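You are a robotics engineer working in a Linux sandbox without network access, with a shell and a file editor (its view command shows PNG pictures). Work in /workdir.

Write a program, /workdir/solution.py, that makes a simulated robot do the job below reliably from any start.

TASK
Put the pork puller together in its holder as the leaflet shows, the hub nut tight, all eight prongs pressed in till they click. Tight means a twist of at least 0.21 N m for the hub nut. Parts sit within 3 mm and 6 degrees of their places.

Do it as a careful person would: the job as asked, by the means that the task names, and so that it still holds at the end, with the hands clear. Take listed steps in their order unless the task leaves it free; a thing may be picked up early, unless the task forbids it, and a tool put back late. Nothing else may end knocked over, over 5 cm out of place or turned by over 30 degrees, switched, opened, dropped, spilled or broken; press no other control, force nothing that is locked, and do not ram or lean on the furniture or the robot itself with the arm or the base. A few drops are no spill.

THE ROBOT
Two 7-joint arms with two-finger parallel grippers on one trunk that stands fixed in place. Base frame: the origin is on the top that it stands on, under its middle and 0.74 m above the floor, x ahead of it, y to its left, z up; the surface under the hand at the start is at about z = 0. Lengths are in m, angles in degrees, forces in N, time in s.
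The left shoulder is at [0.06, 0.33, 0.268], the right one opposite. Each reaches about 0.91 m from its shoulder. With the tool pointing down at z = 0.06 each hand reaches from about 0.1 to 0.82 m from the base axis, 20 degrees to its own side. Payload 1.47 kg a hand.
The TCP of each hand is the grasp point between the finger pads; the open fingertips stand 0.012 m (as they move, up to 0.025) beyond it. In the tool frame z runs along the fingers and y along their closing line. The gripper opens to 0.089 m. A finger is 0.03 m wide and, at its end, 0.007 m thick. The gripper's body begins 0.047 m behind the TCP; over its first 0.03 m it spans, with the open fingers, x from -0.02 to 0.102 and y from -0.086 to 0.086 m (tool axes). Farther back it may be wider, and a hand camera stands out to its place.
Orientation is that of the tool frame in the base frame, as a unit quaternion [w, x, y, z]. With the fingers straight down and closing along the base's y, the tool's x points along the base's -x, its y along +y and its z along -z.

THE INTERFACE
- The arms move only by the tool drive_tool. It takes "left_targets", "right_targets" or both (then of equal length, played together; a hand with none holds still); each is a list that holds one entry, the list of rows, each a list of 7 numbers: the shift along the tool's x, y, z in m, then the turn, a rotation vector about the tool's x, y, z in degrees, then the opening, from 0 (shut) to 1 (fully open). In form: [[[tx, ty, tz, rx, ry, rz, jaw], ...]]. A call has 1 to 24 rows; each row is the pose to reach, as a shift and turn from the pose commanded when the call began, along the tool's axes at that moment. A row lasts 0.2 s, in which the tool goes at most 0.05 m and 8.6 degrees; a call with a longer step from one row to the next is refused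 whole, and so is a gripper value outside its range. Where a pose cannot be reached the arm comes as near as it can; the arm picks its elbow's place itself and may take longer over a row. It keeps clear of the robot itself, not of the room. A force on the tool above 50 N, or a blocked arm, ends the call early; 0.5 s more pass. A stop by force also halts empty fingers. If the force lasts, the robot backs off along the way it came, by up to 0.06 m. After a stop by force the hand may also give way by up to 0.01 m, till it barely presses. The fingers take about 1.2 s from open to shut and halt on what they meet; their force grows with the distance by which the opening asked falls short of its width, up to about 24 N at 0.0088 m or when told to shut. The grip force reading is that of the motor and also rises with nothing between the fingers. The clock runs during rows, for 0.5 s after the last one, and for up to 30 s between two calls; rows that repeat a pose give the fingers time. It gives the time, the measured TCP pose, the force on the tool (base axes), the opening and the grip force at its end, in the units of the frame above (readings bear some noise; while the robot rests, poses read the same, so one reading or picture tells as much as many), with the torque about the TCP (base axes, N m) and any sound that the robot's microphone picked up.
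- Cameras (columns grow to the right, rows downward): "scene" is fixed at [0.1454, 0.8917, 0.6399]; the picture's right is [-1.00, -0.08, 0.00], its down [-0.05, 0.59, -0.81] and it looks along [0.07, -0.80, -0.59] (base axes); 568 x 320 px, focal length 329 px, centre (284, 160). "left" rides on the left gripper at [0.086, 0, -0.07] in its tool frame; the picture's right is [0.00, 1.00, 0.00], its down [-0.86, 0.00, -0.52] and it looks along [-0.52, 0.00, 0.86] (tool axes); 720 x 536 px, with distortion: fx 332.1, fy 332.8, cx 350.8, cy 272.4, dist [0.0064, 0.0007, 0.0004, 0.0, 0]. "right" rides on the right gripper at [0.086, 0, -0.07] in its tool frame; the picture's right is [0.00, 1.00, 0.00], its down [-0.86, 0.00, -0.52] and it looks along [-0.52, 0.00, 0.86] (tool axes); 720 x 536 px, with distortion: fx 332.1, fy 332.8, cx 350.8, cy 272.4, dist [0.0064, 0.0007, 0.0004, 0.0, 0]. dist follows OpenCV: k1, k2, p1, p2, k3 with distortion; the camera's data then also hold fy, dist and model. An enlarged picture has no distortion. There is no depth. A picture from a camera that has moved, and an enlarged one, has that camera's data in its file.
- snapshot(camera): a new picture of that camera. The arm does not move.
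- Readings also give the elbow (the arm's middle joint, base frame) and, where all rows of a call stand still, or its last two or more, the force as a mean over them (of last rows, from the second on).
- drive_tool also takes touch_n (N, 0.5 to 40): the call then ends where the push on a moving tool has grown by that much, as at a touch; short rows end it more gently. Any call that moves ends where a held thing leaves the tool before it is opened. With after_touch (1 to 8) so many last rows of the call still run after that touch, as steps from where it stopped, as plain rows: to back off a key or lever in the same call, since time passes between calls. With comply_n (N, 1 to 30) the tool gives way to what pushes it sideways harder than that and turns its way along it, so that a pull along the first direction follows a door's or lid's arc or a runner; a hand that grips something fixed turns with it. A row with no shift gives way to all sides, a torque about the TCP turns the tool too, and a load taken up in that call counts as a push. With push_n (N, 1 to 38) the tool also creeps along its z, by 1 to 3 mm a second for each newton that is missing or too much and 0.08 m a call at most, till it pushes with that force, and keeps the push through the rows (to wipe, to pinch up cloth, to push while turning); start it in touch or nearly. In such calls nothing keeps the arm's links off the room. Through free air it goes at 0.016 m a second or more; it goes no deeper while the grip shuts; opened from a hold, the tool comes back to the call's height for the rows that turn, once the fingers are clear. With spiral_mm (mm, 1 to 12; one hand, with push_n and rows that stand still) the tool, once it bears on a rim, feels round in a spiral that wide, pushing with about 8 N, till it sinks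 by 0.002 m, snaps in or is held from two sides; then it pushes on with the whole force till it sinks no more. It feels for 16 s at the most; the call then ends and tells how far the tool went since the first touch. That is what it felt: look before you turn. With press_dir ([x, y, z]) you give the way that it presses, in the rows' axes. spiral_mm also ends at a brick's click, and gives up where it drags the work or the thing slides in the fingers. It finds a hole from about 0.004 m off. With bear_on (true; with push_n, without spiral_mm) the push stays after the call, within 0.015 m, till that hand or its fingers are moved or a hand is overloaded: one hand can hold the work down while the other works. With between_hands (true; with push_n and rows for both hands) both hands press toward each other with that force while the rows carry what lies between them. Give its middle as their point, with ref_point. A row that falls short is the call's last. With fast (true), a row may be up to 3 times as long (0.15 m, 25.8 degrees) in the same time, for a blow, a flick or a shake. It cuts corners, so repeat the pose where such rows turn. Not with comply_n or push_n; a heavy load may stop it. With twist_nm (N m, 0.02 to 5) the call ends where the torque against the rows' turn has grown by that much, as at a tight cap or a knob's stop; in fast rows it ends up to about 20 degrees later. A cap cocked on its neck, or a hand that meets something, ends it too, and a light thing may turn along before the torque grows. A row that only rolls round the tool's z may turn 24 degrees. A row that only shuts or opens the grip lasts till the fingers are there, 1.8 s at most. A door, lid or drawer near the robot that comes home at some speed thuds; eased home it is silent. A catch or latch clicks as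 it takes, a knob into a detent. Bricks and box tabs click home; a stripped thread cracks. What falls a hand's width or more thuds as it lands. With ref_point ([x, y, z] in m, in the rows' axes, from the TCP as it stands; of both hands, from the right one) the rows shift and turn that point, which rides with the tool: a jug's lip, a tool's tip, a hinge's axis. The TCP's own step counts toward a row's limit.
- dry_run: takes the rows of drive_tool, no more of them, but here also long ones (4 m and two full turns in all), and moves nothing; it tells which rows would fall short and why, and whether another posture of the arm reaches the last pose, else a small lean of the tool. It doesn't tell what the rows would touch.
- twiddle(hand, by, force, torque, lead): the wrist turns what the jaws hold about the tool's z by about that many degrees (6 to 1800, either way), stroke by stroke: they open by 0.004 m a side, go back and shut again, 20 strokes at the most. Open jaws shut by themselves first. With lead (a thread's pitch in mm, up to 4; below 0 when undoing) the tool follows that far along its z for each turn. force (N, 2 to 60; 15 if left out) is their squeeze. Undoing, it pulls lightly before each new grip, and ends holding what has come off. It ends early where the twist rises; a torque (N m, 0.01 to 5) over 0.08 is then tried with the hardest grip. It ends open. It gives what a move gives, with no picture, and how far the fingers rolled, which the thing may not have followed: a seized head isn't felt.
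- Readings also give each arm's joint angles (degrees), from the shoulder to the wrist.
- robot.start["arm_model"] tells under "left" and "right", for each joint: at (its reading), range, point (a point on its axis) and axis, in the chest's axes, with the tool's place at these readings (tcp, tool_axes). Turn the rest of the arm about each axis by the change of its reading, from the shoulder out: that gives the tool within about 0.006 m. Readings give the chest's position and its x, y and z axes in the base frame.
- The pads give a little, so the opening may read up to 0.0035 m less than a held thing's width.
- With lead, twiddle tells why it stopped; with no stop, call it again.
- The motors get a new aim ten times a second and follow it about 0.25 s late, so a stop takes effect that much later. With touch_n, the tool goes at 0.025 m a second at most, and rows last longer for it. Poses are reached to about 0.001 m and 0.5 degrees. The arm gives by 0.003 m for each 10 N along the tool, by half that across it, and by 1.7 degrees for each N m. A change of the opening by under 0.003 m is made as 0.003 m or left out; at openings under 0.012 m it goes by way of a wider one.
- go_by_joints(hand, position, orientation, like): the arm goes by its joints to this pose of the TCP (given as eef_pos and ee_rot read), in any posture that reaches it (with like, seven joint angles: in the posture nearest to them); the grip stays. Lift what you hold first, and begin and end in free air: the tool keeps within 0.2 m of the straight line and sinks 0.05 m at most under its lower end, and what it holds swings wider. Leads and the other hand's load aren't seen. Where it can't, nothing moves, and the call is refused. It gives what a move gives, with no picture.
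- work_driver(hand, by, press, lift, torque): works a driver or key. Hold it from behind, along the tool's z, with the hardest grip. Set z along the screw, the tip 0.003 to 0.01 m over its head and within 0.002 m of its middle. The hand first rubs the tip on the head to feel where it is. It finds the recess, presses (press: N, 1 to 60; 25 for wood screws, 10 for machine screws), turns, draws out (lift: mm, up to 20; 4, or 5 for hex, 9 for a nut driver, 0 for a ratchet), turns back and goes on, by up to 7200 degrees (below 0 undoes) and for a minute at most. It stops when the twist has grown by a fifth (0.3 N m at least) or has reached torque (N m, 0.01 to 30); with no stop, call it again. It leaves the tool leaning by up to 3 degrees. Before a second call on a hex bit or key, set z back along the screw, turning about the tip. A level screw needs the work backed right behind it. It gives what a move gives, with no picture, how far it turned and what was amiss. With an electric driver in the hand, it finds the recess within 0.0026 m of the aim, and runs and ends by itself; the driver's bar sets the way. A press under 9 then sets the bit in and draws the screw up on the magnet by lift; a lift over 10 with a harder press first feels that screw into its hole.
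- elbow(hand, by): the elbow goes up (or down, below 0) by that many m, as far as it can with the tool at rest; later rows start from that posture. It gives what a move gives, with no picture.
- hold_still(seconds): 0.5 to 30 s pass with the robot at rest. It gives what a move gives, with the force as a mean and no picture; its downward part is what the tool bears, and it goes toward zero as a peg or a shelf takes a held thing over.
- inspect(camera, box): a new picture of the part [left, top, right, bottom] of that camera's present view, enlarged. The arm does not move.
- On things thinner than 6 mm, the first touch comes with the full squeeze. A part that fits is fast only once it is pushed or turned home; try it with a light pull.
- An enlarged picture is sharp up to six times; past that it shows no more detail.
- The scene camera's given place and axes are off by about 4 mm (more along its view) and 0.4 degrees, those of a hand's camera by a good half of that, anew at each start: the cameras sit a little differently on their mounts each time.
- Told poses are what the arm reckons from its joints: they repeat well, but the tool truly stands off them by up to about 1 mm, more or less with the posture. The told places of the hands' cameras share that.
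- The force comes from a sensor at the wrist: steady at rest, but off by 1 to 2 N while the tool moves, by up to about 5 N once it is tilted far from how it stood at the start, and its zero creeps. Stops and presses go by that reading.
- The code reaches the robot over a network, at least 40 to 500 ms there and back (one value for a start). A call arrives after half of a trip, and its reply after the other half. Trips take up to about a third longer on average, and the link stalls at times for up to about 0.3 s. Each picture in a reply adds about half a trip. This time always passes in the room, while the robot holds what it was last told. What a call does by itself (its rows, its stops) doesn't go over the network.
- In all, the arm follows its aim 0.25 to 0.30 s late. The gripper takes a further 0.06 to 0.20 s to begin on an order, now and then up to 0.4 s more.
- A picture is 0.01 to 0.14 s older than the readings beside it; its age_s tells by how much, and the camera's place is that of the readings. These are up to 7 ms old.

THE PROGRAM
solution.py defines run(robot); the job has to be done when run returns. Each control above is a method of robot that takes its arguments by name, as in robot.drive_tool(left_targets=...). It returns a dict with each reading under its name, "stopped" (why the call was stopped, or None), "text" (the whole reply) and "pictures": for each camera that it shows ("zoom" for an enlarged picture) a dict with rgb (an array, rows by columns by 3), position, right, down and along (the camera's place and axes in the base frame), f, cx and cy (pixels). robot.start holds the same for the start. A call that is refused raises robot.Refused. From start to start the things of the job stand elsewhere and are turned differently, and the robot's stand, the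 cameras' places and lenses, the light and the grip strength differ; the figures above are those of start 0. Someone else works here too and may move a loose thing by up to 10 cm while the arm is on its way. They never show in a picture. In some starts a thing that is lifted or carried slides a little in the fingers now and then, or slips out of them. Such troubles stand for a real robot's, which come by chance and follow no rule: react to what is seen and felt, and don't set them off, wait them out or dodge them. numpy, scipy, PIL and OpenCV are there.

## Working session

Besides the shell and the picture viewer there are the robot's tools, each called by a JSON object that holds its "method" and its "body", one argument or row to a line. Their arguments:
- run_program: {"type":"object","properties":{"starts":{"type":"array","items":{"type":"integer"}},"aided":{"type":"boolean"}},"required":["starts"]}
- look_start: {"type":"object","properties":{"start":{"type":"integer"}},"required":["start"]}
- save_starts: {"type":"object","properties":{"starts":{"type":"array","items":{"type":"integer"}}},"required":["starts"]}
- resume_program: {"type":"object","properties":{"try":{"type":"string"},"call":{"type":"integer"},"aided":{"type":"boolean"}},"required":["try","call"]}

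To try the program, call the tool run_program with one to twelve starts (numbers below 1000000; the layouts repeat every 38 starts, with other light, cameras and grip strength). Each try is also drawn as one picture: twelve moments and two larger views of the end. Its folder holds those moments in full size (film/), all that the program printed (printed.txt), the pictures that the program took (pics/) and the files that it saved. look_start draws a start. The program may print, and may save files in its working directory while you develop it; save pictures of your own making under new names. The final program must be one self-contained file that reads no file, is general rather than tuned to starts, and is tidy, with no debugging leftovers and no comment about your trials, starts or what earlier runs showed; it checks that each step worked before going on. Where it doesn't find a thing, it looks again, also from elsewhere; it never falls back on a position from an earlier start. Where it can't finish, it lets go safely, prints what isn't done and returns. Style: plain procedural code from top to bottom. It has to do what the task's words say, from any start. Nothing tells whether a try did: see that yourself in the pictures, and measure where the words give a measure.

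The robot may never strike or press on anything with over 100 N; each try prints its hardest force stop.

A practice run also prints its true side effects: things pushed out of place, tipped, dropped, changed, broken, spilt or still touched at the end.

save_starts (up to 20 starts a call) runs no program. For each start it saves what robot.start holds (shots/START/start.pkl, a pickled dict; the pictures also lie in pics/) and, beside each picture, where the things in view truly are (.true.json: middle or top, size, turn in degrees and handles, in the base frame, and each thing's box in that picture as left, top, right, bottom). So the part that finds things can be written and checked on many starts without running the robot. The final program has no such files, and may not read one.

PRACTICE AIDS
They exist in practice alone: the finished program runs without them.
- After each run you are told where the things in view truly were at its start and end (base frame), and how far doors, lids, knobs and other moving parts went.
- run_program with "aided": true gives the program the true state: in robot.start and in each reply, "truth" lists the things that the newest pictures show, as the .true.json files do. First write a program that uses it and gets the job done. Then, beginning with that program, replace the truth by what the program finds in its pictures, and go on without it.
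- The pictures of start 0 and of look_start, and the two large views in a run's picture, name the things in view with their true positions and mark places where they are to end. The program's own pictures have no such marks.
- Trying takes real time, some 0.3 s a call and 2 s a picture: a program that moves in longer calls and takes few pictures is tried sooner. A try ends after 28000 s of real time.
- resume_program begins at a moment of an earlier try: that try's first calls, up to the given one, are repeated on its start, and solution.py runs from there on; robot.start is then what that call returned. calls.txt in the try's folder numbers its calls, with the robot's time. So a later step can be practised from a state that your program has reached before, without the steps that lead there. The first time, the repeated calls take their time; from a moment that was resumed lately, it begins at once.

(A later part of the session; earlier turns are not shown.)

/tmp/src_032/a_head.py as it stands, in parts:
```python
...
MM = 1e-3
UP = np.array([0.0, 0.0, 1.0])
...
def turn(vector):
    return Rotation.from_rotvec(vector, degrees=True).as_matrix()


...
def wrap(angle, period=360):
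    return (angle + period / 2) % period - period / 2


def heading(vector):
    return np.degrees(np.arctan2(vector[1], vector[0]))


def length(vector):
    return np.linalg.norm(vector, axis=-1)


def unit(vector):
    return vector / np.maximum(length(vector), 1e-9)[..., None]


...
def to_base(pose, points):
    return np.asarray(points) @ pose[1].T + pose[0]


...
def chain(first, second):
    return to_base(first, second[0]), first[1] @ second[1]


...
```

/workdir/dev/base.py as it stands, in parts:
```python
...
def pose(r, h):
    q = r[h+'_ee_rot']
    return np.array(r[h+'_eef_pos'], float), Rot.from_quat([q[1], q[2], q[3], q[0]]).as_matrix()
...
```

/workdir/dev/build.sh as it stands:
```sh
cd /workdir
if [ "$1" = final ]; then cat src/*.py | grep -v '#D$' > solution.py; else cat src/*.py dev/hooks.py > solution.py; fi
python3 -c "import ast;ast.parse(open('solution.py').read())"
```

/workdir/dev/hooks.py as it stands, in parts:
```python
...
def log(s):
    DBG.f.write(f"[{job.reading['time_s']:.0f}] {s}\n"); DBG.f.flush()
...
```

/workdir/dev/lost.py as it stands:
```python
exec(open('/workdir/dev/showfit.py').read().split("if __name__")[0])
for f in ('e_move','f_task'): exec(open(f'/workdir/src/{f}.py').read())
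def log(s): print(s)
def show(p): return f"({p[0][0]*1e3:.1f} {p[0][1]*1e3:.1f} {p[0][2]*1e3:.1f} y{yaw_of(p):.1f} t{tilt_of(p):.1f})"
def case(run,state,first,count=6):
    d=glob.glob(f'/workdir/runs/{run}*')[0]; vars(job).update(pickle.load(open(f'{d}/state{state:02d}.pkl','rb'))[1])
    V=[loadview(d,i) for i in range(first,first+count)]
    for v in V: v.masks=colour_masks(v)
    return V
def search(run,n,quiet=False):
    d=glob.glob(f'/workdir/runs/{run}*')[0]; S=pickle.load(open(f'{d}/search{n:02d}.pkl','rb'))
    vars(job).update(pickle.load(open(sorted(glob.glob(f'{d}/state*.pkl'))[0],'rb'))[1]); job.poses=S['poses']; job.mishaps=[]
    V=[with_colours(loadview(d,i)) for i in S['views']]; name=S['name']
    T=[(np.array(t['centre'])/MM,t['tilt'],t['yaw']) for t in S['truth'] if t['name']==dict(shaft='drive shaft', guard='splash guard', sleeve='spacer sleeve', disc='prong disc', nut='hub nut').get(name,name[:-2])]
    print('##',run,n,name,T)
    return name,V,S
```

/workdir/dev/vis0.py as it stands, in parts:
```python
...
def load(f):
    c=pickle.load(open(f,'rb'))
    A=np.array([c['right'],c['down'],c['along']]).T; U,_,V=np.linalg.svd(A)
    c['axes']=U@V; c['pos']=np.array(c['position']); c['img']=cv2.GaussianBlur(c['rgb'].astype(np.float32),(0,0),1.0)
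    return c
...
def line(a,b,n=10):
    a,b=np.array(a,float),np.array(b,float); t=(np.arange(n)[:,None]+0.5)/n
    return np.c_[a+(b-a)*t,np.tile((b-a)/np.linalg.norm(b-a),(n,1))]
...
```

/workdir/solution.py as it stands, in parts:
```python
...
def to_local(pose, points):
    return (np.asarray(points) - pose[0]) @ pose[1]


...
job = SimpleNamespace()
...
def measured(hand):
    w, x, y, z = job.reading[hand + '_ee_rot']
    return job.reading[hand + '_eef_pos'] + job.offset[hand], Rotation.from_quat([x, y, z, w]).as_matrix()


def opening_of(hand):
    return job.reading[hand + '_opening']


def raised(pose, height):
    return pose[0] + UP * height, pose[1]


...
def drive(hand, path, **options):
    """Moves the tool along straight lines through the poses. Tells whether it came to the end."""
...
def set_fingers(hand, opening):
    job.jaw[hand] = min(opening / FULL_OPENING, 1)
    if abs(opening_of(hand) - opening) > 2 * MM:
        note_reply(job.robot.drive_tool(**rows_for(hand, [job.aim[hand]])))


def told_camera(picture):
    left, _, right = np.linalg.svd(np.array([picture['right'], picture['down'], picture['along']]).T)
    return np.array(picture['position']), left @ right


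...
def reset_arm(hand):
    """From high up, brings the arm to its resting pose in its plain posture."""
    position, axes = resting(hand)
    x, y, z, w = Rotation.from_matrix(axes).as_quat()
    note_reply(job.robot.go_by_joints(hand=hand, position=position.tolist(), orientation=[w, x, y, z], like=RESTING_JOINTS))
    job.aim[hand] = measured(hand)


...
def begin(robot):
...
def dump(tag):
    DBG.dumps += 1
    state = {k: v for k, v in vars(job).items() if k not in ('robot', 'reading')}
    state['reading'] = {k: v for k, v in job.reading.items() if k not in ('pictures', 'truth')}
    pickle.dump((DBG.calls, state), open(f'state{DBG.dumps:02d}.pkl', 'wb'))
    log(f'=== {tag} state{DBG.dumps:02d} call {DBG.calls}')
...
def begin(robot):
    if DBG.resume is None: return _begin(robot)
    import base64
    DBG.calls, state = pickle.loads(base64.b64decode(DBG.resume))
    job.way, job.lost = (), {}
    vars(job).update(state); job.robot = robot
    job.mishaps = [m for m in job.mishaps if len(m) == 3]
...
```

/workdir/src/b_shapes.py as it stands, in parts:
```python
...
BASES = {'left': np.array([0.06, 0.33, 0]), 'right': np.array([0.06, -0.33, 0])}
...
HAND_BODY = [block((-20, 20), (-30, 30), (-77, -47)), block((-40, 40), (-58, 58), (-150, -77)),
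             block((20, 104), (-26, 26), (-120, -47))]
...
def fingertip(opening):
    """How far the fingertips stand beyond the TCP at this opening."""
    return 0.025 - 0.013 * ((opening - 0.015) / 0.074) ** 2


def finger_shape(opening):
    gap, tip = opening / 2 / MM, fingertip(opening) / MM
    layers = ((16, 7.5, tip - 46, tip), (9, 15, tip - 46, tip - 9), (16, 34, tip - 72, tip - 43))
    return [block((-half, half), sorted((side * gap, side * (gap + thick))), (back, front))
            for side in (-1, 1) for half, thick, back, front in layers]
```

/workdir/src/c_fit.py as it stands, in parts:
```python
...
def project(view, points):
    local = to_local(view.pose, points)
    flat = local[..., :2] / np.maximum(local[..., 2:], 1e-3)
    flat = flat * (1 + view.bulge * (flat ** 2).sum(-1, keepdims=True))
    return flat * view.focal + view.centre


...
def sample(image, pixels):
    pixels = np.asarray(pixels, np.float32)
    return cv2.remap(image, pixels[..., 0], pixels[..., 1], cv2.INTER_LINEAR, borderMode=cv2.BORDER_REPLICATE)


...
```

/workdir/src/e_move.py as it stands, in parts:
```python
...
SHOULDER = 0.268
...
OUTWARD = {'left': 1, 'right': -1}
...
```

```bash
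cd /workdir && grep -n -B14 -A6 -m1 "did not get where" runs/033_start40/log.txt | cut -c1-210; echo; grep -n -B10 -A8 -m1 "did not get where" runs/033_start55/log.txt | cut -c1-210
```

```text
1029-[1285]    ! heard: snap
1030-[1285]    push 15 (260.4 -173.2 183.0 y-59.6 t107.1) F[-5.2, 7.5, 13.6] ['heard: snap']
1031-[1287]    push 1 (259.6 -173.8 184.0 y-59.6 t108.4) F[-4.4, 3.9, 2.3] ['heard: snap']
1032-[1287]    depth 11.9 of 10.0
1033-[1287]    upright [-1.97  0.77  0.  ]
1034-[1288]       . l n1 (258.5 -173.2 184.1 y-59.8 t108.5) err [ 0.87 -0.17  0.1 ] [ 0.08 -0.05  0.06] F[-4.   3.6  1.1] o12.0 J[  28    2   42  141 -161   36  166] 
1035-[1291]       . l n2 (257.8 -173.4 251.9 y-58.8 t108.9) err [-0.26 -0.28 -0.04] [ 0.25  0.52 -0.02] F[-4.9  3.6 -0.1] o22.4 J[  27   -8   41  136 -161   21  170] 
1036-[1291] OUTCOME long prong 2 ok
1037-[1291] === long prong 3 state24 call 565
1038-[1291] travel left to [0.36 0.63 0.37] top 0.370 slack 5.4
1039-[1297]       . l n24 (460.2 517.5 350.1 y26.5 t167.8) err [ 2.07 -1.74  0.46] [-0.14  0.02 -0.32] F[-0.5  0.2  1.2] o22.4 J[-153  -34   92   80 -140  -84  151] 
1040-[1299]       . l n5 (392.9 596.6 363.3 y39.5 t176.0) err [ 35.91 -30.36  -6.7 ] [ 3.05 -2.58 -5.48] F[-0.3  0.5  0.9] o22.4 J[-175  -36   99   72 -142  -95  152] 
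1041-[1300] travel left to [0.36 0.63 0.37] top 0.370 slack 30.0
1042-[1302]       . l n2 (388.2 597.8 363.2 y39.9 t176.0) err [ 31.21 -29.16  -6.8 ] [ 3.06 -2.58 -5.08] F[-0.4  0.6  1.2] o22.4 J[-175  -35   99   73 -143  -94  152] 
1043:[1303] SETBACK the left hand did not get where it was sent
1044-[1304]       . l n1 (388.0 596.6 368.8 y39.9 t175.5) err [-0.3 -1.2 -1.2] [ 0.44 -0.21  0.  ] F[-0.3  0.2  1. ] o22.4 J[-175  -34  100   72 -144  -94  153] 
1045-[1304] === long prong 3 state25 call 571
1046-[1304] travel left to [0.36 0.63 0.37] top 0.370 slack 30.0
1047-[1307]       . l n2 (387.9 596.5 368.7 y39.9 t175.5) err [ 30.91 -30.46  -1.3 ] [ 3.61 -2.72 -5.08] F[-0.3  0.2  1.1] o22.4 J[-175  -34  100   72 -144  -94  153] 
1048-[1308] travel left to [0.36 0.63 0.37] top 0.370 slack 30.0
1049-[1309]       . l n2 (384.8 597.5 368.9 y39.9 t175.5) err [ 27.81 -29.46  -1.1 ] [ 3.61 -2.72 -5.08] F[-0.5 -0.1  1. ] o22.4 J[-174  -34  100   72 -144  -94  152] 

1044-[1272]    push 15 (267.9 227.7 181.1 y-85.1 t98.7) F[3.1, -3.4, 12.2] []
1045-[1274]    push 1 (270.4 225.9 182.8 y-84.9 t99.0) F[2.6, -7.1, 1.8] []
1046-[1274]    depth 8.8 of 10.0
1047-[1292]    push 6 (266.9 227.7 181.7 y-87.4 t99.0) F[3.8, -4.6, 8.0] []
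1048-[1293]       . l n2 (270.3 224.7 220.7 y-83.9 t99.1) err [-0.38 -1.2  -1.  ] [-0.03  0.23  1.03] F[ 2.7 -7.1  2. ] o11.9 J[-149  112   75  168  -34   74  -66] 
1049-[1293] aside long prong 2 to (352.8 -52.1 6.8 y-135.7 t90.0) axis [ 0.7  -0.72 -0.  ] yaw 285 lift 1.1
1050-[1293] travel left to [ 0.39 -0.09  0.08] top 0.300 slack 16.0
1051-[1296]       . l n24 (270.5 224.8 248.8 y-84.0 t99.2) err [-115.03  309.4    59.09] [-84.93 -34.99 -33.05] F[ 2.4 -7.2  1.9] o11.9 J[-147  117   80  168  -33   75  -59] 
1052-[1297] travel left to [ 0.39 -0.09  0.08] top 0.300 slack 16.1
1053-[1298]       . l n24 (270.4 224.6 248.7 y-84.1 t99.4) err [-115.13  309.2    95.66] [-84.83 -34.95 -33.08] F[ 2.4 -7.   1.8] o11.9 J[-147  117   80  168  -33   75  -59] 
1054:[1299] SETBACK the left hand did not get where it was sent
1055-[1300]       . l n2 (270.4 224.6 248.6 y-84.1 t99.4) err [  0.    0.  -60.1] [0. 0. 0.] F[ 2.6 -7.1  1.9] o11.9 J[-147  117   80  168  -33   75  -59] 
1056-[1300] === long prong 2 state27 call 583
1057-[1300]    fit#271 v119 long prong 2 (269.4 200.7 202.6 y92.2 t0.7) moved [-0.17 -0.81  0.21] q0.42
1058-[1300]    fit#272 v119 long prong 2 (269.4 200.7 202.8 y92.2 t1.0) moved [-0.21 -0.83  6.41] q0.46
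1059-[1300]    fit#273 v119 long prong 2 (269.0 201.7 186.7 y92.2 t0.7) moved [-0.57  0.12  4.22] q0.23
1060-[1300]    fit#274 v119 long prong 2 (270.6 202.8 165.7 y92.2 t0.9) moved [ 0.96  1.23 -2.75] q0.18
1061-[1300]    fit#275 v119 long prong 2 (268.5 237.9 215.8 y91.7 t48.6) moved [-0.48  2.59 -1.58] q0.28
1062-[1300]    fit#276 v119 long prong 2 (268.6 234.1 212.6 y91.8 t42.7) moved [-0.39  2.12 -1.49] q0.30
```

```bash
cd /workdir && python3 - <<'E'
import pickle,numpy as np
s=pickle.load(open('shots/0/start.pkl','rb'))
import pprint
pprint.pprint(s['arm_model'],width=200,compact=True)
print([k for k in s])
E
grep -h "fall short" -r runs/*/log.txt runs/*/printed.txt | head -5; grep -h -i "dry" runs/033_start55/calls.txt | head -3 | cut -c1-300
```

```text
{'left': {'at': [6.22, 4.49, 23.39, 97.89, -1.87, 77.95, -150.05],
          'axis': [[0.0, 0.0, -1.0], [0.1083, 0.9941, 0.0], [-0.0779, 0.0085, -0.9969], [0.4929, 0.8696, -0.0311], [-0.8477, 0.4879, 0.2082], [0.499, 0.8666, 0.0009], [-0.001, -0.0004, 1.0]],
          'point': [[0.06, 0.33, 0.0], [0.06, 0.33, 0.0], [0.0828, 0.3275, 0.2921], [0.1283, 0.3016, 0.2884], [0.4339, 0.1286, 0.2928], [0.4339, 0.1286, 0.2928], [0.4998, 0.0907, 0.1959]],
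          'range': [[-175.0, 175.0], [-116.0, 118.0], [-175.0, 175.0], [-3.0, 181.0], [-175.0, 175.0], [-95.0, 178.0], [-175.0, 175.0]],
          'slides': [False, False, False, False, False, False, False],
          'tcp': [0.5, 0.0908, 0.0461],
          'tool_axes': [[-1.0, -0.0002, -0.001], [-0.0002, 1.0, 0.0004], [0.001, 0.0004, -1.0]]},
 'right': {'at': [74.49, -30.91, -65.97, 119.07, -28.84, 76.5, -160.63],
           'axis': [[0.0, 0.0, 1.0], [-0.9636, 0.2673, 0.0], [-0.1373, -0.495, 0.858], [-0.1829, 0.8639, 0.4692], [0.9176, 0.3214, -0.234], [-0.3305, 0.9438, 0.0003], [-0.0006, 0.0001, -1.0]],
           'point': [[0.06, -0.33, 0.0], [0.06, -0.33, 0.0], [0.0198, -0.475, 0.2514], [0.0709, -0.4702, 0.2624], [0.4125, -0.3902, 0.2482], [0.4125, -0.3902, 0.2482], [0.4842, -0.365, 0.1512]],
           'range': [[-175.0, 175.0], [-116.0, 118.0], [-175.0, 175.0], [-3.0, 181.0], [-175.0, 175.0], [-95.0, 178.0], [-175.0, 175.0]],
           'slides': [False, False, False, False, False, False, False],
           'tcp': [0.4841, -0.365, 0.0014],
           'tool_axes': [[-1.0, 0.0012, 0.0006], [0.0012, 1.0, 0.0001], [-0.0006, 0.0001, -1.0]]}}
['stopped', 'text', 'time_s', 'left_eef_pos', 'left_ee_rot', 'left_ft_force', 'left_wrist_torque', 'left_opening', 'left_grip_force', 'left_joint angles', 'left_elbow', 'right_eef_pos', 'right_ee_rot', 'right_ft_force', 'right_wrist_torque', 'right_opening', 'right_grip_force', 'right_joint angles', 'right_elbow', 'chest position', 'chest axes', 'pictures', 'arm_model']
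{'stopped': None, 'text': 'right hand would fall short: row 1 (row 1: joint 2, 4 at its end (1 is at the shoulder); short by 0.046 m and 0.0 degrees; another posture of the arm reaches the last pose)', 'right hand would fall short': 'row 1 (row 1: joint 2, 4 at its end (1 is at the shoulder); short by 0.046 m and 0.0 degrees; another posture of the arm reaches the last pose)', 'truth': [{'name': 'drive shaft', 'centre': [0.304, -0.128, 0.092], 'size': [0.024, 0.024, 0.156], 'yaw': -105.0, 'tilt': 0, 'foot_top_z': [0.014, 0.17]}, {'name': 'splash guard', 'centre': [0.316, 0.209, 0.011], 'size': [0.156, 0.156, 0.022], 'yaw': 164.0, 'tilt': 0, 'foot_top_z': [0.0, 0.022]}, {'name': 'spacer sleeve', 'centre': [0.346, 0.391, 0.018], 'size': [0.024, 0.024, 0.036], 'yaw': 82.0, 'tilt': 0, 'foot_top_z': [0.0, 0.036]}, {'name': 'prong disc', 'centre': [0.205, 0.409, 0.012], 'size': [0.136, 0.136, 0.024], 'yaw': -109.0, 'tilt': 0, 'foot_top_z': [0.0, 0.024]}, {'name': 'hub nut', 'centre': [0.444, 0.169, 0.009], 'size': [0.028, 0.028, 0.018], 'yaw': -92.0, 'tilt': 0, 'foot_top_z': [0.0, 0.018]}, {'name': 'long prong', 'centre': [0.304, -0.245, 0.054], 'size': [0.012, 0.012, 0.078], 'yaw': -105.0, 'tilt': 0, 'foot_top_z': [0.015, 0.093]}, {'name': 'long prong', 'centre': [0.292, -0.291, 0.054], 'size': [0.012, 0.012, 0.078], 'yaw': -105.0, 'tilt': 0, 'foot_top_z': [0.015, 0.093]}, {'name': 'long prong', 'centre': [0.28, -0.338, 0.054], 'size': [0.012, 0.012, 0.078], 'yaw': -105.0, 'tilt': 0, 'foot_top_z': [0.015, 0.093]}, {'name': 'short prong', 'centre': [0.258, -0.183, 0.043], 'size': [0.012, 0.012, 0.056], 'yaw': -105.0, 'tilt': 0, 'foot_top_z': [0.015, 0.071]}, {'name': 'short prong', 'centre': [0.246, -0.23, 0.043], 'size': [0.012, 0.012, 0.056], 'yaw': -105.0, 'tilt': 0, 'foot_top_z':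 [0.015, 0.071]}, {'name': 'short prong', 'centre': [0.234, -0.276, 0.043], 'size': [0.012, 0.012, 0.056], 'yaw': -105.0, 'tilt': 0, 'foot_top_z': [0.015, 0.071]}, {'name': 'short prong', 'centre': [0.222, -0.323, 0.043], 'size': [0.012, 0.012, 0.056], 'yaw': -105.0, 'tilt': 0, 'foot_top_z': [0.015, 0.071]}, {'name': 'drying rack', 'centre': [0.278, -0.227, 0.022], 'size': [0.265, 0.11, 0.044], 'yaw': -105.0, 'tilt': 0, 'foot_top_z': [0.0, 0.044]}, {'name': 'leaflet', 'centre': [0.614, 0.026, 0.133], 'size': [0.42, 0.193, 0.265], 'yaw': -99.0, 'tilt': 0, 'foot_top_z': [0.0, 0.265]}], 'pictures': {}}
0 0.08 0 1.1 [0.07 0.08 0.31] {'left hand would fall short': "row 13, 14 (row 13: the arm would meet the robot's body; short by 0.026 m and 0.0 degrees; no clear posture reaches the last pose from here)"}
0 0.08 -0.07 1.4 [0.08 0.01 0.31] {'left hand would fall short': 'row 9, 10, 11, 12, 13, 14 (row 9: the arm would meet the other arm; short by 0.02 m and 0.0 degrees; another posture of the arm reaches the last pose)'}
0 0.08 -0.15 1.2 [ 0.08 -0.07  0.31] {'left hand would fall short': 'row 8, 9, 10, 11, 12, 13, 14 (row 8: the arm would meet the other arm; short by 0.045 m and 6.0 degrees; no clear posture reaches the last pose from here; it does with the tool turned by [-10.0, -11.0, 0.0] degrees about the base axes)'}
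0 0.08 -0.25 1.3 [ 0.08 -0.17  0.31] {'left hand would fall short': 'row 8, 9, 10, 11, 12, 13, 14 (row 8: the arm would meet the other arm; short by 0.132 m and 14.0 degrees; no clear posture reaches the last pose from here)'}
18 38.8 s dry_run
22 46.7 s dry_run
26 50.4 s dry_run
```

```bash
cd /workdir && grep -h "      \. " runs/033*/log.txt runs/032*/log.txt runs/031*/log.txt | python3 -c "
import sys,re,numpy as np
J=[];T=[]
for l in sys.stdin:
    m=re.search(r'\. (\w) n\d+ \((.*?) y(\S+) t(\S+)\).*J\[(.*?)\]',l)
    j=np.array(m.group(5).split(),float); J.append(j); T.append(180-float(m.group(4)))
J=np.array(J);T=np.array(T)
for lo,hi in ((0,15),(15,35),(35,65),(65,100)):
    k=(T>=lo)&(T<hi); print(lo,hi,k.sum()); print(np.percentile(J[k],[0,2,25,50,75,98,100],axis=0).astype(int))
"
```

```text
0 15 4382
[[-175  -92  -66   57 -159  -95 -173]
 [ -86  -64  -40   84  -28   24 -124]
 [  -5  -39   -5  116   -6   46  -17]
 [  17  -21   11  146    1   62    0]
 [  36   -9   26  159    8   76   15]
 [  69   31  119  173   27   89  136]
 [ 112   65  162  176   50  117  169]]
15 35 1200
[[-131  -85  -47   74 -165  -70 -124]
 [ -68  -82  -29  112  -32   22  -69]
 [ -19  -66   -1  147   -7   59  -21]
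 [   7  -63    7  150    2   64   -6]
 [  26  -23   17  153   17   76   10]
 [  68   24   51  173   35   92  137]
 [  93   83  175  176   46  101  168]]
35 65 122
[[-157  -85  -76   73  -38   41 -171]
 [-157  -62  -33   74  -34   69 -169]
 [ -31  -15  -25  121  -25   86  -63]
 [  12    4    9  128    4   95   -3]
 [  53   12   22  153   30  104  138]
 [  64  114  134  174   42  114  163]
 [  64  114  162  174  107  117  164]]
65 100 184
[[-163  -64  -83  111 -161  -62 -170]
 [-150  -51  -73  115 -161  -59 -164]
 [ -20   -9  -12  127  -27   73 -145]
 [  20    2   12  148   31   88  -78]
 [  34   17   31  161   63  106  154]
 [  66  113  146  169  128  120  168]
 [  81  117  149  171  129  127  172]]
```

```bash
cd /workdir && cat > dev/kin.py <<'E'
exec(open('/workdir/dev/lost.py').read())
AM=pickle.load(open('/workdir/shots/0/start.pkl','rb'))['arm_model']
def fk(hand,q):
    m=AM[hand]; T=(np.array([0,0,0.2682]),np.eye(3)); pts=[]
    for at,p,a,v in zip(m['at'],m['point'],m['axis'],q):
        R=turn(unit(np.array(a))*(v-at)); p=np.array(p); pts.append((to_base(T,p),T[1]@a)); T=chain(T,(p-R@p,R))
    return chain(T,(np.array(m['tcp']),np.array(m['tool_axes']).T)),pts
def plain(hand,pose):
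    shoulder, along = BASES[hand] + UP * SHOULDER, pose[1][:, 2]
    f=unit(pose[0]-0.247*along-shoulder)
    for _ in range(8):
        u=unit(f-along*(f@along))
        wrist=pose[0]-0.247*along-0.076*u
        span=length(wrist-shoulder); out=(wrist-shoulder)/span
        level=unit(np.cross(UP,out))
        slope=np.degrees(np.arccos(np.clip((span**2+0.351**2-0.298**2)/(2*span*0.351),-1,1)))
        f=turn((slope+12.75)*level)@out
    bend=np.degrees(np.arccos(np.clip((0.351**2+0.298**2-span**2)/(2*0.351*0.298),-1,1)))
    j6=np.degrees(np.arccos(f@along)); ax=unit(np.cross(f,along))
    j5=np.degrees(np.arctan2(np.cross(level,ax)@f,level@ax))
    j7=heading((-u)@pose[1])
    return span,bend,j5,j6,j7,wrist,f
E
cat > /tmp/k1.py <<'E'
exec(open('/workdir/dev/kin.py').read())
import re
np.set_printoptions(precision=3,suppress=True,linewidth=170)
for hand in BASES:
  for q in ([0,-11,0,105,0,85,0],[20,0,0,140,40,100,30],[20,-40,0,160,-60,60,-100]):
    T,pts=fk(hand,q); r=plain(hand,T); print(hand,q,np.round(r[:5],2),(r[5]-pts[4][0])*1e3,r[6],pts[4][1],T[0],T[1][:,2])
E
python3 /tmp/k1.py
```

```text
left [0, -11, 0, 105, 0, 85, 0] [   0.49   97.94    0.     85.02 -180.  ] [-0.098 -0.075  0.248] [ 0.998 -0.    -0.069] [-0.998 -0.     0.07 ] [0.483 0.33  0.374] [ 0.017  0.    -1.   ]
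left [20, 0, 0, 140, 40, 100, 30] [   0.34   62.95  -39.98  100.01 -150.01] [0.207 0.009 0.19 ] [ 0.604 -0.22  -0.766] [-0.604  0.22   0.766] [0.194 0.106 0.198] [-0.864 -0.359 -0.352]
left [20, -40, 0, 160, -60, 60, -100] [ 0.24 42.93 60.   60.01 80.02] [-0.137 -0.09   0.207] [ 0.814 -0.296 -0.5  ] [-0.814  0.296  0.5  ] [0.401 0.368 0.252] [ 0.46   0.631 -0.625]
right [0, -11, 0, 105, 0, 85, 0] [   0.49   97.98    0.     85.02 -179.99] [0.057 0.08  0.242] [ 0.998  0.    -0.069] [ 0.998  0.    -0.07 ] [ 0.483 -0.33   0.374] [ 0.018  0.    -1.   ]
right [20, 0, 0, 140, 40, 100, 30] [  0.34  62.97  39.98 100.   150.03] [0.259 0.022 0.069] [ 0.604  0.22  -0.766] [ 0.604  0.22  -0.766] [ 0.194 -0.106  0.198] [-0.864  0.359 -0.352]
right [20, -40, 0, 160, -60, 60, -100] [  0.24  42.95 -60.    60.01 -80.04] [-0.091  0.178  0.138] [ 0.813  0.297 -0.5  ] [ 0.814  0.296 -0.5  ] [ 0.401 -0.368  0.252] [ 0.46  -0.631 -0.625]
```

```bash
cd /workdir && cat > /tmp/k2.py <<'E'
exec(open('/workdir/dev/kin.py').read())
import re
np.set_printoptions(precision=2,suppress=True,linewidth=170)
seen=set(); rows=[]
for f in sorted(glob.glob('runs/03[1-3]*/log.txt')):
  for l in open(f):
    m=re.search(r'\[(\d+)\] +\. (\w) n(\d+) \((.*?) y(\S+) t(\S+)\) err \[(.*?)\].*J\[(.*?)\]',l)
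    if not m: continue
    hand=dict(l='left',r='right')[m.group(2)]; q=np.array(m.group(8).split(),float); tilt=180-float(m.group(6))
    T,pts=fk(hand,q); r=plain(hand,T); s=-OUTWARD[hand]
    p=np.array([202.9-r[1],s*r[2],r[3],wrap(180+s*-r[4])])
    wild=abs(q[2])>75 or abs(q[4])>100 or q[5]<10
    key=(f,int(m.group(1))//60,wild)
    if (tilt>60 and T[0][2]>0.15 or wild) and key not in seen:
        seen.add(key); rows.append((wild,f[5:-8],m.group(1),hand[0],(T[0]*1e3).astype(int),int(tilt),q.astype(int),p.astype(int),int(length(np.array(m.group(7).split(),float)))))
for r in sorted(rows,key=lambda r:r[:3]): print(*r)
E
python3 /tmp/k2.py
```

```text
False 031_start40 334 r [ 299 -247  157] 64 [ 27   1  29 143 -38  92 121] [142 -37  91 120] 0
False 032_start29 1070 l [216 120 224] 72 [ 39  19  36 114 -23 122 172] [114 -19 118 163] 0
False 032_start29 1124 l [222 123 226] 71 [ 60  14  13 116 -22 118 165] [116 -20 116 162] 2
False 032_start29 1158 l [216 125 229] 72 [ 60  14  13 116 -21 119 165] [116 -20 118 162] 1
False 032_start29 1202 l [212 126 201] 66 [ 63   8  16 126 -26 108 163] [126 -25 107 161] 0
False 032_start29 1271 l [213 127 227] 67 [ 61   7  17 123 -25 113 161] [123 -24 112 159] 2
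False 032_start29 1344 l [212 133 226] 62 [ 58   2  20 127 -25 109 158] [127 -24 108 157] 2
False 032_start29 1381 l [208 125 198] 62 [ 58   5  21 128 -25 105 161] [128 -24 104 159] 0
False 032_start29 1452 l [210 123 222] 62 [ 56   4  22 125 -24 109 160] [125 -23 108 158] 2
False 032_start29 646 l [301 203 206] 84 [  14  -12  -42  161   59   91 -152] [ 160   61   97 -155] 0
False 032_start29 661 l [297 201 222] 84 [  14  -15  -41  160   57   92 -148] [ 159   60   99 -152] 1
False 033_start38 1724 r [281 -28 219] 71 [  68  -36  -39  165   81   39 -131] [ 164   90   61 -132] 0
False 033_start38 1740 r [278 -28 244] 71 [  30  -32   -5  164   86   60 -126] [ 163   87   62 -126] 1
False 033_start38 989 r [363  18 214] 68 [  17   16    5  117   59   88 -105] [ 116   59   89 -105] 0
False 033_start39 1654 r [287  70 304] 83 [  20  -15   13  148  100   74 -132] [ 147   98   70 -132] 0
False 033_start39 700 l [248 201 221] 83 [  27  -22  -54  161   44   92 -144] [ 159   50  104 -153] 1
False 033_start39 721 l [247 199 219] 83 [ -20  -10   -4  157   49  104 -154] [ 156   49  104 -154] 0
False 033_start42 1029 r [ 342 -336  204] 64 [   7    7  -39  128   35  105 -118] [ 128   33  102 -115] 0
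False 033_start42 1488 r [ 214 -278  188] 60 [-31 -42 -18 170  30  93  41] [168  35  99  32] 1
False 033_start42 1593 r [ 265 -341  225] 71 [   8  -64  -72  163    9   77 -107] [ 158   43  103 -150] 1
False 033_start42 777 r [ 201 -359  158] 74 [-31 -11 -46 161  27  94 -71] [160  30  97 -76] 0
False 033_start42 796 r [ 212 -309  157] 73 [-32 -25 -40 171  28  88 -60] [169  36  95 -70] 43
False 033_start42 873 r [ 216 -362  154] 75 [-34  -7 -38 159  31  94 -72] [158  32  96 -75] 1
False 033_start45 1434 r [231 -78 221] 71 [  42  -21  -30  157   57   80 -136] [ 156   61   88 -140] 1
False 033_start45 1440 r [234 -77 198] 71 [  22  -15  -11  158   63   83 -143] [ 157   64   85 -144] 0
False 033_start48 845 r [ 305 -103  192] 83 [  65   -7  -67  156   71   84 -152] [ 155   73   89 -153] 0
False 033_start55 1055 l [331 176 222] 71 [   6   -9  -18  147   55   91 -143] [ 146   56   93 -144] 0
False 033_start55 1180 l [269 225 195] 83 [-146   96   74  168  -25   68  -83] [ 163   54   99 -157] 0
False 033_start55 1226 l [270 225 218] 82 [-149  109   74  168  -32   73  -70] [ 163   54  102 -152] 1
False 033_start55 1262 l [272 229 218] 82 [-150  109   74  168  -32   73  -69] [ 163   54  102 -151] 1
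False 033_start55 1675 r [283  73 306] 83 [  25  -15    9  148  100   73 -133] [ 147   99   70 -133] 0
False 033_start59 1503 l [250 266 284] 83 [  16  -57  -63  163   28   87 -114] [ 157   47  117 -147] 0
False 033_start59 903 l [234 198 222] 72 [ 24   0  49 136 -30 110 157] [135 -29 109 157] 0
True 031_start38 178 r [273  28 169] 75 [  33  -13    8  165  127   58 -157] [ 164  126   56 -158] 0
True 031_start38 180 r [275  29 143] 75 [  32   -6    8  164  129   61 -162] [ 163  128   60 -162] 0
True 031_start38 49 r [272  50 111] 0 [-17  18  79 133 -25  46  19] [133   0  42   0] 1
True 031_start39 170 l [272  89  61] 20 [ 68 -15 -19 170  39   9 -72] [167  51  12 -84] 0
True 031_start39 41 r [269 156 229] 0 [-47 -40  95 102  41  76  91] [104   0  63 119] 0
True 031_start39 64 r [ 477 -481  340] 0 [-130   17  119  106  -14   82  -15] [106   1  80 -27] 2
True 031_start40 196 r [ 148 -233   72] 51 [-16 -85  95 151  44 103 108] [155 -11  76 172] 0
True 031_start42 216 r [ 280 -277  166] 60 [  44  -54  -76  158    1   70 -111] [ 154   39   88 -150] 1
True 031_start42 390 l [ 268 -230  163] 75 [ -5  73  74 138  -5 -38 -71] [ 130  138   46 -156] 0
True 032_start105 40 r [279 150 233] 0 [-48 -40  94 102  42  77  91] [104   0  64 119] 0
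True 032_start105 63 r [ 478 -480  338] 0 [-130   16  119  106  -14   82  -14] [106   0  80 -25] 1
True 032_start108 83 r [274 149 227] 0 [-48 -40  95 102  41  77  91] [104   0  64 119] 1
True 032_start21 47 r [253 206 228] 0 [-56 -43 104  90  42  80  94] [ 92   0  68 120] 2
True 032_start21 64 r [256 211 117] 0 [-85 -29 151 101  17  53 -21] [101   0  51  -9] 0
True 032_start29 52 r [273 155 233] 0 [-48 -40  95 101  41  77  91] [103   0  64 119] 2
True 032_start29 64 r [276 158 120] 0 [-86 -21 150 112  13  49  -9] [112   0  48   0] 0
True 032_start32 75 r [274 149 227] 0 [-48 -40  95 102  41  77  91] [104   0  64 119] 1
True 032_start32 759 l [ 170 -145  137] 0 [-31 -44  96 118  50  66  95] [121   0  48 129] 0
True 032_start32 780 l [214 143 235] 0 [-77  65 142 152 -33  87  41] [154   1  73   3] 0
True 032_start77 43 r [273 151 233] 0 [-47 -40  94 102  41  77  91] [104   0  64 119] 1
True 032_start77 61 r [272 151 224] 0 [ -84  -12  148  105    6   64 -124] [ 105   -1   63 -118] 0
True 033_start38 51 r [272  53 113] 0 [-16  16  78 133 -22  45  16] [133   0  42   0] 0
True 033_start39 1125 r [350  82 210] 63 [  14   -7   30  143  107   41 -104] [ 142  106   37 -105] 0
True 033_start39 1140 r [336 123 249] 71 [  15   -6   31  140  113   47 -134] [ 139  112   44 -135] 2
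True 033_start39 1642 r [282  68 215] 84 [  20   -1   13  150  103   75 -148] [ 149  102   74 -148] 0
True 033_start39 43 r [271 153 229] 0 [-47 -41  94 102  42  77  90] [104   0  64 118] 1
True 033_start39 60 r [277 149 224] 0 [ -85  -12  148  105    7   64 -124] [ 105    0   63 -118] 1
True 033_start40 1273 l [ 270 -171  226] 71 [  27   -4   42  138 -161   27  168] [ 138 -159   27  164] 0
True 033_start40 1322 l [384 602 371] 4 [-175  -34   99   73 -144  -94  152] [109   0  79   0] 34
True 033_start42 773 r [ 201 -359  160] 74 [ -1 -36 -80 162  11  86 -48] [159  30  98 -75] 0
True 033_start48 841 r [ 321 -118  217] 79 [  76  -51  -79  159   39   50 -120] [ 154   70   89 -143] 0
True 033_start55 1151 l [302   3  72] 6 [-50 -25 101 138  44  47  48] [140  10  36  72] 1
True 033_start55 1296 l [270 225 246] 80 [-147  117   80  168  -33   75  -59] [ 163   55  105 -144] 335
True 033_start55 1321 l [267 229 247] 79 [-148  117   81  168  -32   76  -59] [ 163   54  106 -144] 1
True 033_start55 1660 r [286  70 215] 84 [  25    0    8  149  103   75 -149] [ 148  102   75 -149] 0
True 033_start55 44 r [274 149 227] 0 [-48 -40  95 102  41  77  91] [104   0  64 119] 0
True 033_start55 60 r [276 157 121] 0 [ -87  -20  151  113   13   48 -109] [ 113    0   47 -100] 0
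True 033_start59 1120 r [260 138  98] 21 [ 28  12  37 139   0   9 -60] [137  27  11 -82] 0
True 033_start59 1256 r [250 138  56] 21 [ 32  19  32 139  -9   4 -61] [ 132   31    9 -117] 0
True 033_start59 1505 l [216 283 215] 83 [  12  -51  -76  166   15   88 -124] [ 162   37  109 -159] 0
True 033_start59 1606 l [367 -65 151] 58 [-74 -67 115  74   7 100 -63] [ 71 -34 108 -34] 2
True 033_start59 1627 l [381 -34  79] 17 [-98 -24 150 115  -3  53 -50] [114 -17  54 -39] 0
True 033_start59 1682 l [354  28 365] 0 [-99  12 149 105  -6  86   5] [105   0  85   0] 0
True 033_start59 1869 l [ 170 -118  135] 0 [-33 -16 107 127  20  49  -3] [127   0  46  12] 0
True 033_start59 1926 l [214 172 369] 31 [-119   80  175  153  -12   77   13] [149  22  78  47] 0
True 033_start59 1981 l [264 163 172] 72 [-76 -14 146 131 -29  99 154] [130 -32 102 159] 2
True 033_start59 48 r [254 205 222] 0 [-56 -44 104  90  42  80  93] [ 92  -1  68 119] 1
True 033_start59 61 r [251 209 115] 0 [-92 -27 160 102  11  52  42] [102   0  51  49] 0
```

```bash
cd /workdir && ls runs/033_start38 | grep -v -E "^(view|fit|state|search)" ; ls runs/033_start38/film; ls dev; ls runs/00[2-9]*/pics | head -60
```

```text
calls.txt
film
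film.png
log.txt
pics
printed.txt
solution.py
00_0s.png
01_44s.png
02_88s.png
03_143s.png
04_200s.png
05_397s.png
06_557s.png
07_794s.png
08_1054s.png
09_1300s.png
10_1548s.png
11_1746s.png
base.py
build.sh
bundle.py
d1.py
d2.py
d3.py
d4.py
d5.py
d6.py
dims.py
drops.py
holder0.py
holder1.py
holders.json
holders.py
hooks.py
kin.py
lg.sh
lib.py
lost.py
m0.png
m1.png
m2.png
mont.py
plans.py
pr.sh
probe1.py
res.sh
showfit.py
surveytest.py
sv.py
vis0.py
x_reach.py
runs/002_start1/pics:
000_left.json
000_left.png
000_right.json
000_right.png
000_scene.json
000_scene.png

runs/004_start0/pics:
000_left.json
000_left.png
000_right.json
000_right.png
000_scene.json
000_scene.png
002_left.json
002_left.png
003_zoom.json
003_zoom.png
004_zoom.json
004_zoom.png
005_zoom.json
005_zoom.png
006_zoom.json
006_zoom.png
008_left.json
008_left.png
011_left.json
011_left.png
013_right.json
013_right.png

runs/005_start0/pics:
000_left.json
000_left.png
000_right.json
000_right.png
000_scene.json
000_scene.png
002_left.json
002_left.png
004_zoom.json
004_zoom.png
005_zoom.json
005_zoom.png
006_zoom.json
006_zoom.png
007_zoom.json
007_zoom.png
008_zoom.json
008_zoom.png
009_zoom.json
009_zoom.png
012_left.json
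012_left.png
013_zoom.json
013_zoom.png
015_left.json
015_left.png
016_zoom.json
```

```bash
cd /workdir && cat dev/showfit.py | head -40; sh dev/build.sh && cat >> solution.py <<'E'

def run(robot):
    begin(robot); out=[]
    for hand in BASES: drive(hand, [raised(job.aim[hand], 0.38 - job.aim[hand][0][2])])
    for hand in BASES: reset_arm(hand)
    hand='left'; eye=np.array(robot.start['pictures']['scene']['position']); P=robot.start['pictures']['scene']
    at=np.array([0.2,0.55,0.26])
    look=unit(at+UP*0.07-eye)
    z=unit(-UP+look*look[2]); 
    for x in (-look, np.cross(z,look), look):
        x=unit(x-z*(x@z)); pose=(at,np.c_[x,np.cross(z,x),z])
        drive(hand,[pose]); drive(hand,[pose])
        for o in (0.012,0.066,0.0888):
            set_fingers(hand,o); robot.hold_still(seconds=1)
            cam=told_camera(P); l=to_local(cam,to_base(pose,[0,0,-0.06])); c=l[:2]/l[2]*P['f']+[P['cx'],P['cy']]
            r=robot.inspect(camera='scene',box=[int(c[0]-142),int(c[1]-80),int(c[0]+142),int(c[1]+80)])
            out.append((r['pictures']['zoom'],measured(hand),opening_of(hand)))
    pickle.dump(out,open('hand.pkl','wb'))
E
```

```text
exec(open('/workdir/dev/lib.py').read())
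def loadview(d,i):
    c=pickle.load(open(f'{d}/view{i:03d}.pkl','rb')); return prepare(SimpleNamespace(rgb=cv2.imread(f'{d}/view{i:03d}.png')[...,::-1].copy(),**c))
def loadfit(run,n):
    d=glob.glob(f'/workdir/runs/{run}*')[0]; f=pickle.load(open(f'{d}/fit{n:03d}.pkl','rb')); return loadview(d,f['view']),f
def draw(v,shape,pose,others=(),gain=1.3):
    im=np.clip(v.rgb[...,::-1].astype(float)*gain,0,255).astype(np.uint8).copy()
    P,n=visible_edges(v,shape,pose,others)
    if len(P):
        px=project(v,P); m=edges_met(v,px,n)
        for (a,b),cc in zip(px,m): cv2.circle(im,(int(a*16),int(b*16)),20,(0,255,0) if cc>0.4 else (255,0,255),-1,cv2.LINE_AA,4)
    return im
if __name__=='__main__':
    ims=[]
    for a in sys.argv[1:]:
        run,n=a.split(':'); v,f=loadfit(run,int(n.rstrip('r'))); shape,pose,spread,search,frame,others=f['args']
        ims.append(v.rgb[...,::-1].copy() if n.endswith('r') else draw(v,shape,f['result'][0],others))
        cv2.putText(ims[-1],f"{a} {f['name']} q{f['result'][1]:.2f}",(5,20),0,0.6,(255,255,255),2)
    h,w=ims[0].shape[:2]; ims=[cv2.resize(i,(w,h)) for i in ims]+[np.zeros_like(ims[0])]*(len(ims)%2)
    cv2.imwrite('/workdir/dev/m0.png',np.vstack([np.hstack(ims[k:k+2]) for k in range(0,len(ims),2)]))
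```

{"method": "run_program", "body": {
  "starts": [0]
}}

```text
start 0: the program ran to its end; ended at 48 s after 37 calls; force stops 0; side effects: none; picture: runs/034_start0/film.png
truly, at the start (base frame, m): drive shaft middle [0.304, -0.128, 0.092], turned -105.0 degrees; splash guard middle [0.316, 0.209, 0.011], turned 164.0 degrees; spacer sleeve middle [0.346, 0.391, 0.018], turned 82.0 degrees; prong disc middle [0.205, 0.409, 0.012], turned -109.0 degrees; hub nut middle [0.444, 0.169, 0.009], turned -92.0 degrees; long prong middle [0.304, -0.245, 0.054], turned -105.0 degrees; long prong middle [0.292, -0.291, 0.054], turned -105.0 degrees; long prong middle [0.28, -0.338, 0.054], turned -105.0 degrees; short prong middle [0.258, -0.183, 0.043], turned -105.0 degrees; short prong middle [0.246, -0.23, 0.043], turned -105.0 degrees; short prong middle [0.234, -0.276, 0.043], turned -105.0 degrees; short prong middle [0.222, -0.323, 0.043], turned -105.0 degrees; leaflet middle [0.614, 0.026, 0.133], turned -99.0 degrees; drying rack middle [0.278, -0.227, 0.022], turned -105.0 degrees
truly, at the end (base frame, m): splash guard middle [0.316, 0.209, 0.011], turned 164.0 degrees; spacer sleeve middle [0.346, 0.391, 0.018], turned 82.0 degrees; prong disc middle [0.205, 0.409, 0.012], turned -109.0 degrees; hub nut middle [0.444, 0.169, 0.009], turned -92.0 degrees; long prong middle [0.292, -0.291, 0.054], turned -105.0 degrees; long prong middle [0.28, -0.338, 0.054], turned -105.0 degrees; short prong middle [0.246, -0.23, 0.043], turned -105.0 degrees; short prong middle [0.234, -0.276, 0.043], turned -105.0 degrees; short prong middle [0.222, -0.323, 0.043], turned -105.0 degrees
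```

```bash
cd /workdir && cat > /tmp/h1.py <<'E'
exec(open('/workdir/dev/lost.py').read())
O=pickle.load(open('runs/034_start0/hand.pkl','rb')); ims=[]
for P,pose,o in O:
    v=SimpleNamespace(pose=told_camera(P),focal=np.array([P['f']]*2),bulge=0,centre=np.array([P['cx'],P['cy']])-0.5)
    im=np.clip(P['rgb'][...,::-1]*1.5,0,255).astype(np.uint8).copy()
    for s in finger_shape(o)+HAND_BODY:
        c=np.array([s['low'],s['high']])
        for ax in range(3):
            for i in (0,1):
                for j in (0,1):
                    e=c.copy(); e[:,ax-1]=c[i,ax-1]; e[:,ax-2]=c[j,ax-2]; p=project(v,to_base(pose,e))
                    cv2.line(im,tuple(np.int32(p[0]*16)),tuple(np.int32(p[1]*16)),(0,0,255),1,cv2.LINE_AA,4)
    ims.append(im)
print(ims[0].shape)
h,w=ims[0].shape[:2]
ims=[i[:,w//2-int(h*0.6):w//2+int(h*0.6)] for i in ims]
M=np.vstack([np.hstack(ims[k:k+3]) for k in (0,3,6)]); cv2.imwrite('dev/m0.png',cv2.resize(M,None,fx=1500/M.shape[1],fy=1500/M.shape[1]))
E
python3 /tmp/h1.py
```

```text
(320, 568, 3)
```

View /workdir/dev/m0.png

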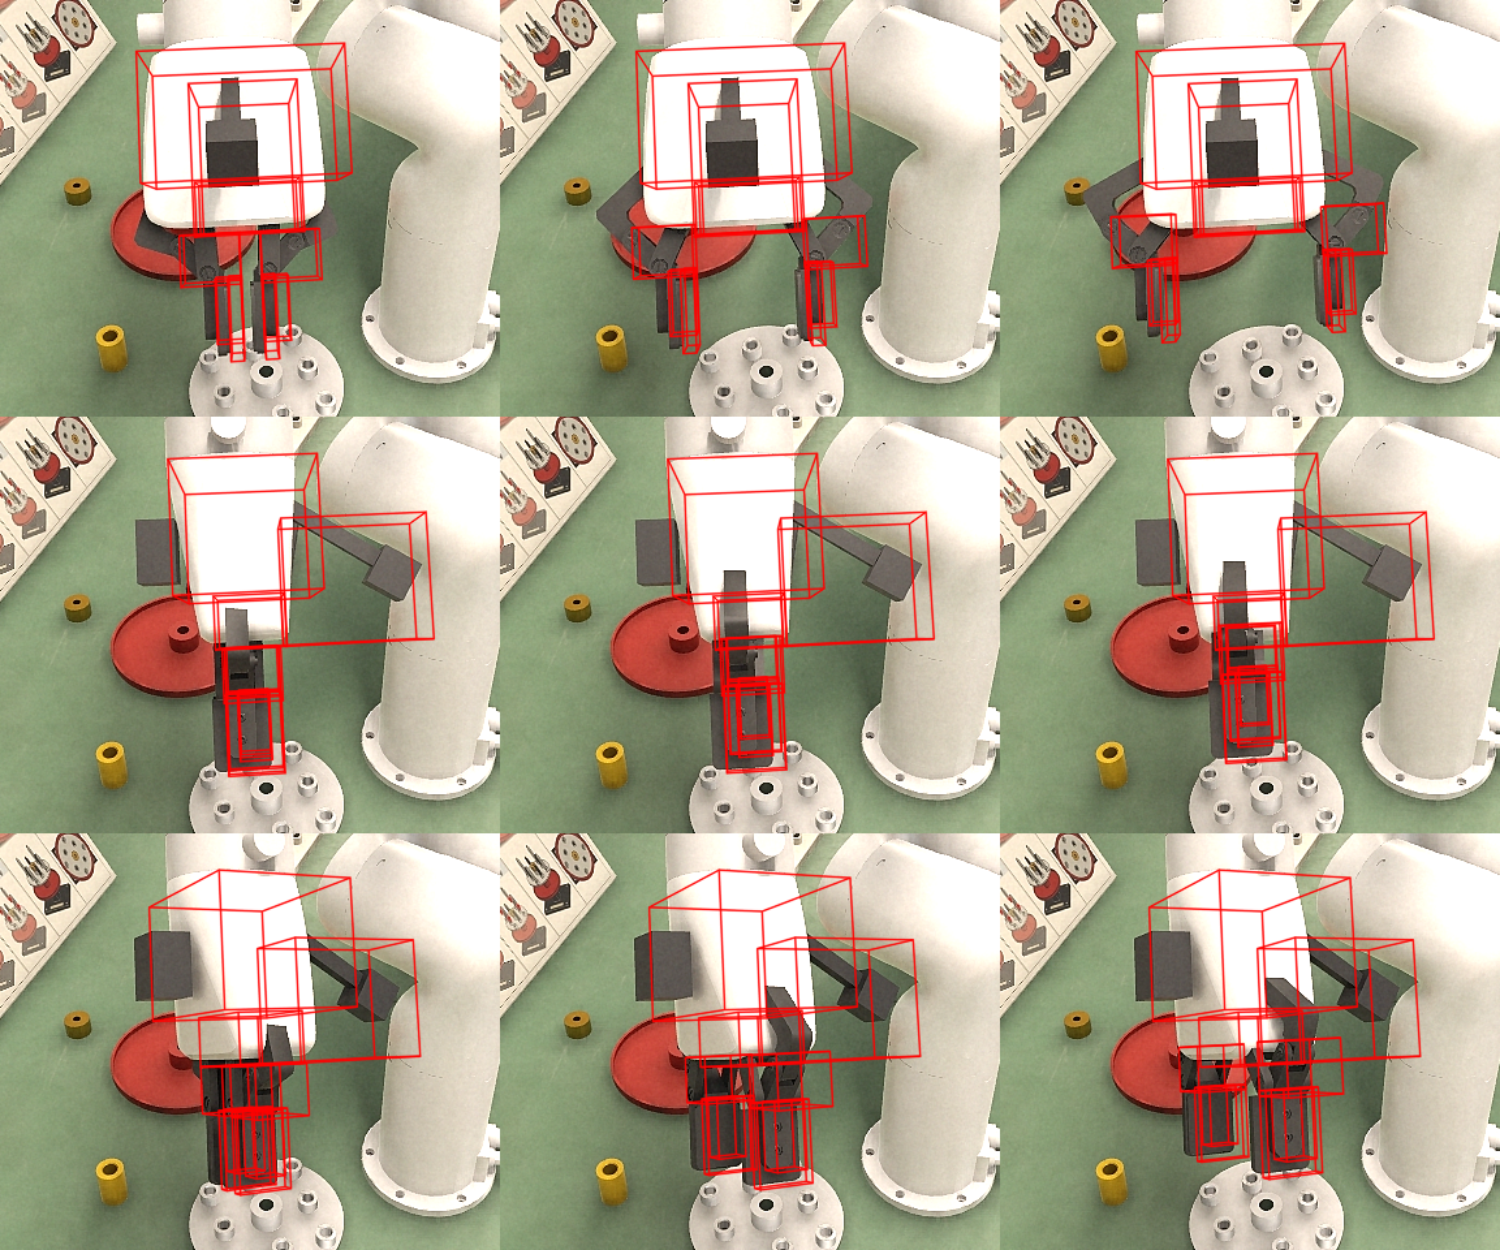

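```bash
cd /workdir && cat > /tmp/h2.py <<'E'
exec(open('/workdir/dev/lost.py').read())
O=pickle.load(open('runs/034_start0/hand.pkl','rb')); ims=[]
def view(P,sh=(0,0)): return SimpleNamespace(pose=told_camera(P),focal=np.array([P['f']]*2),bulge=0,centre=np.array([P['cx'],P['cy']])-0.5+sh)
S=4
def rect(k,ax,sh,lo,hi):
    P,pose,o=O[k]; v=view(P,sh)
    a=np.arange(lo,hi,1/S); z=np.arange(-185,35,1/S); G=np.zeros((len(z),len(a),3)); G[...,ax]=a[None]; G[...,2]=z[:,None]
    im=np.clip(sample(P['rgb'][...,::-1].astype(np.float32),project(v,to_base(pose,G*MM)))**0.7*6.3,0,255).astype(np.uint8).copy()
    for t in range(-180,121,20):
        cv2.line(im,((t-lo)*S,0),((t-lo)*S,2000),(255,0,0) if t else (0,0,255),1); cv2.putText(im,str(t),((t-lo)*S,12),0,0.4,(0,0,255))
        cv2.line(im,(0,(t+185)*S),(2000,(t+185)*S),(255,0,0) if t else (0,0,255),1); cv2.putText(im,str(t),(0,(t+185)*S),0,0.4,(0,0,255))
    print(k,o,fingertip(o),to_local(pose,v.pose[0]))
    return im
sh=(-7.6,-5)
cv2.imwrite('dev/m0.png',np.hstack([rect(0,1,sh,-100,10),rect(2,1,sh,-100,10),rect(3,0,sh,-75,110)]))
E
python3 /tmp/h2.py
```

```text
0 0.0124 0.02498395178962747 [ 0.51  0.   -0.05]
2 0.0888 0.012070175310445578 [ 0.51  0.   -0.05]
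3 0.0124 0.02498395178962747 [ 0.    0.51 -0.05]
```

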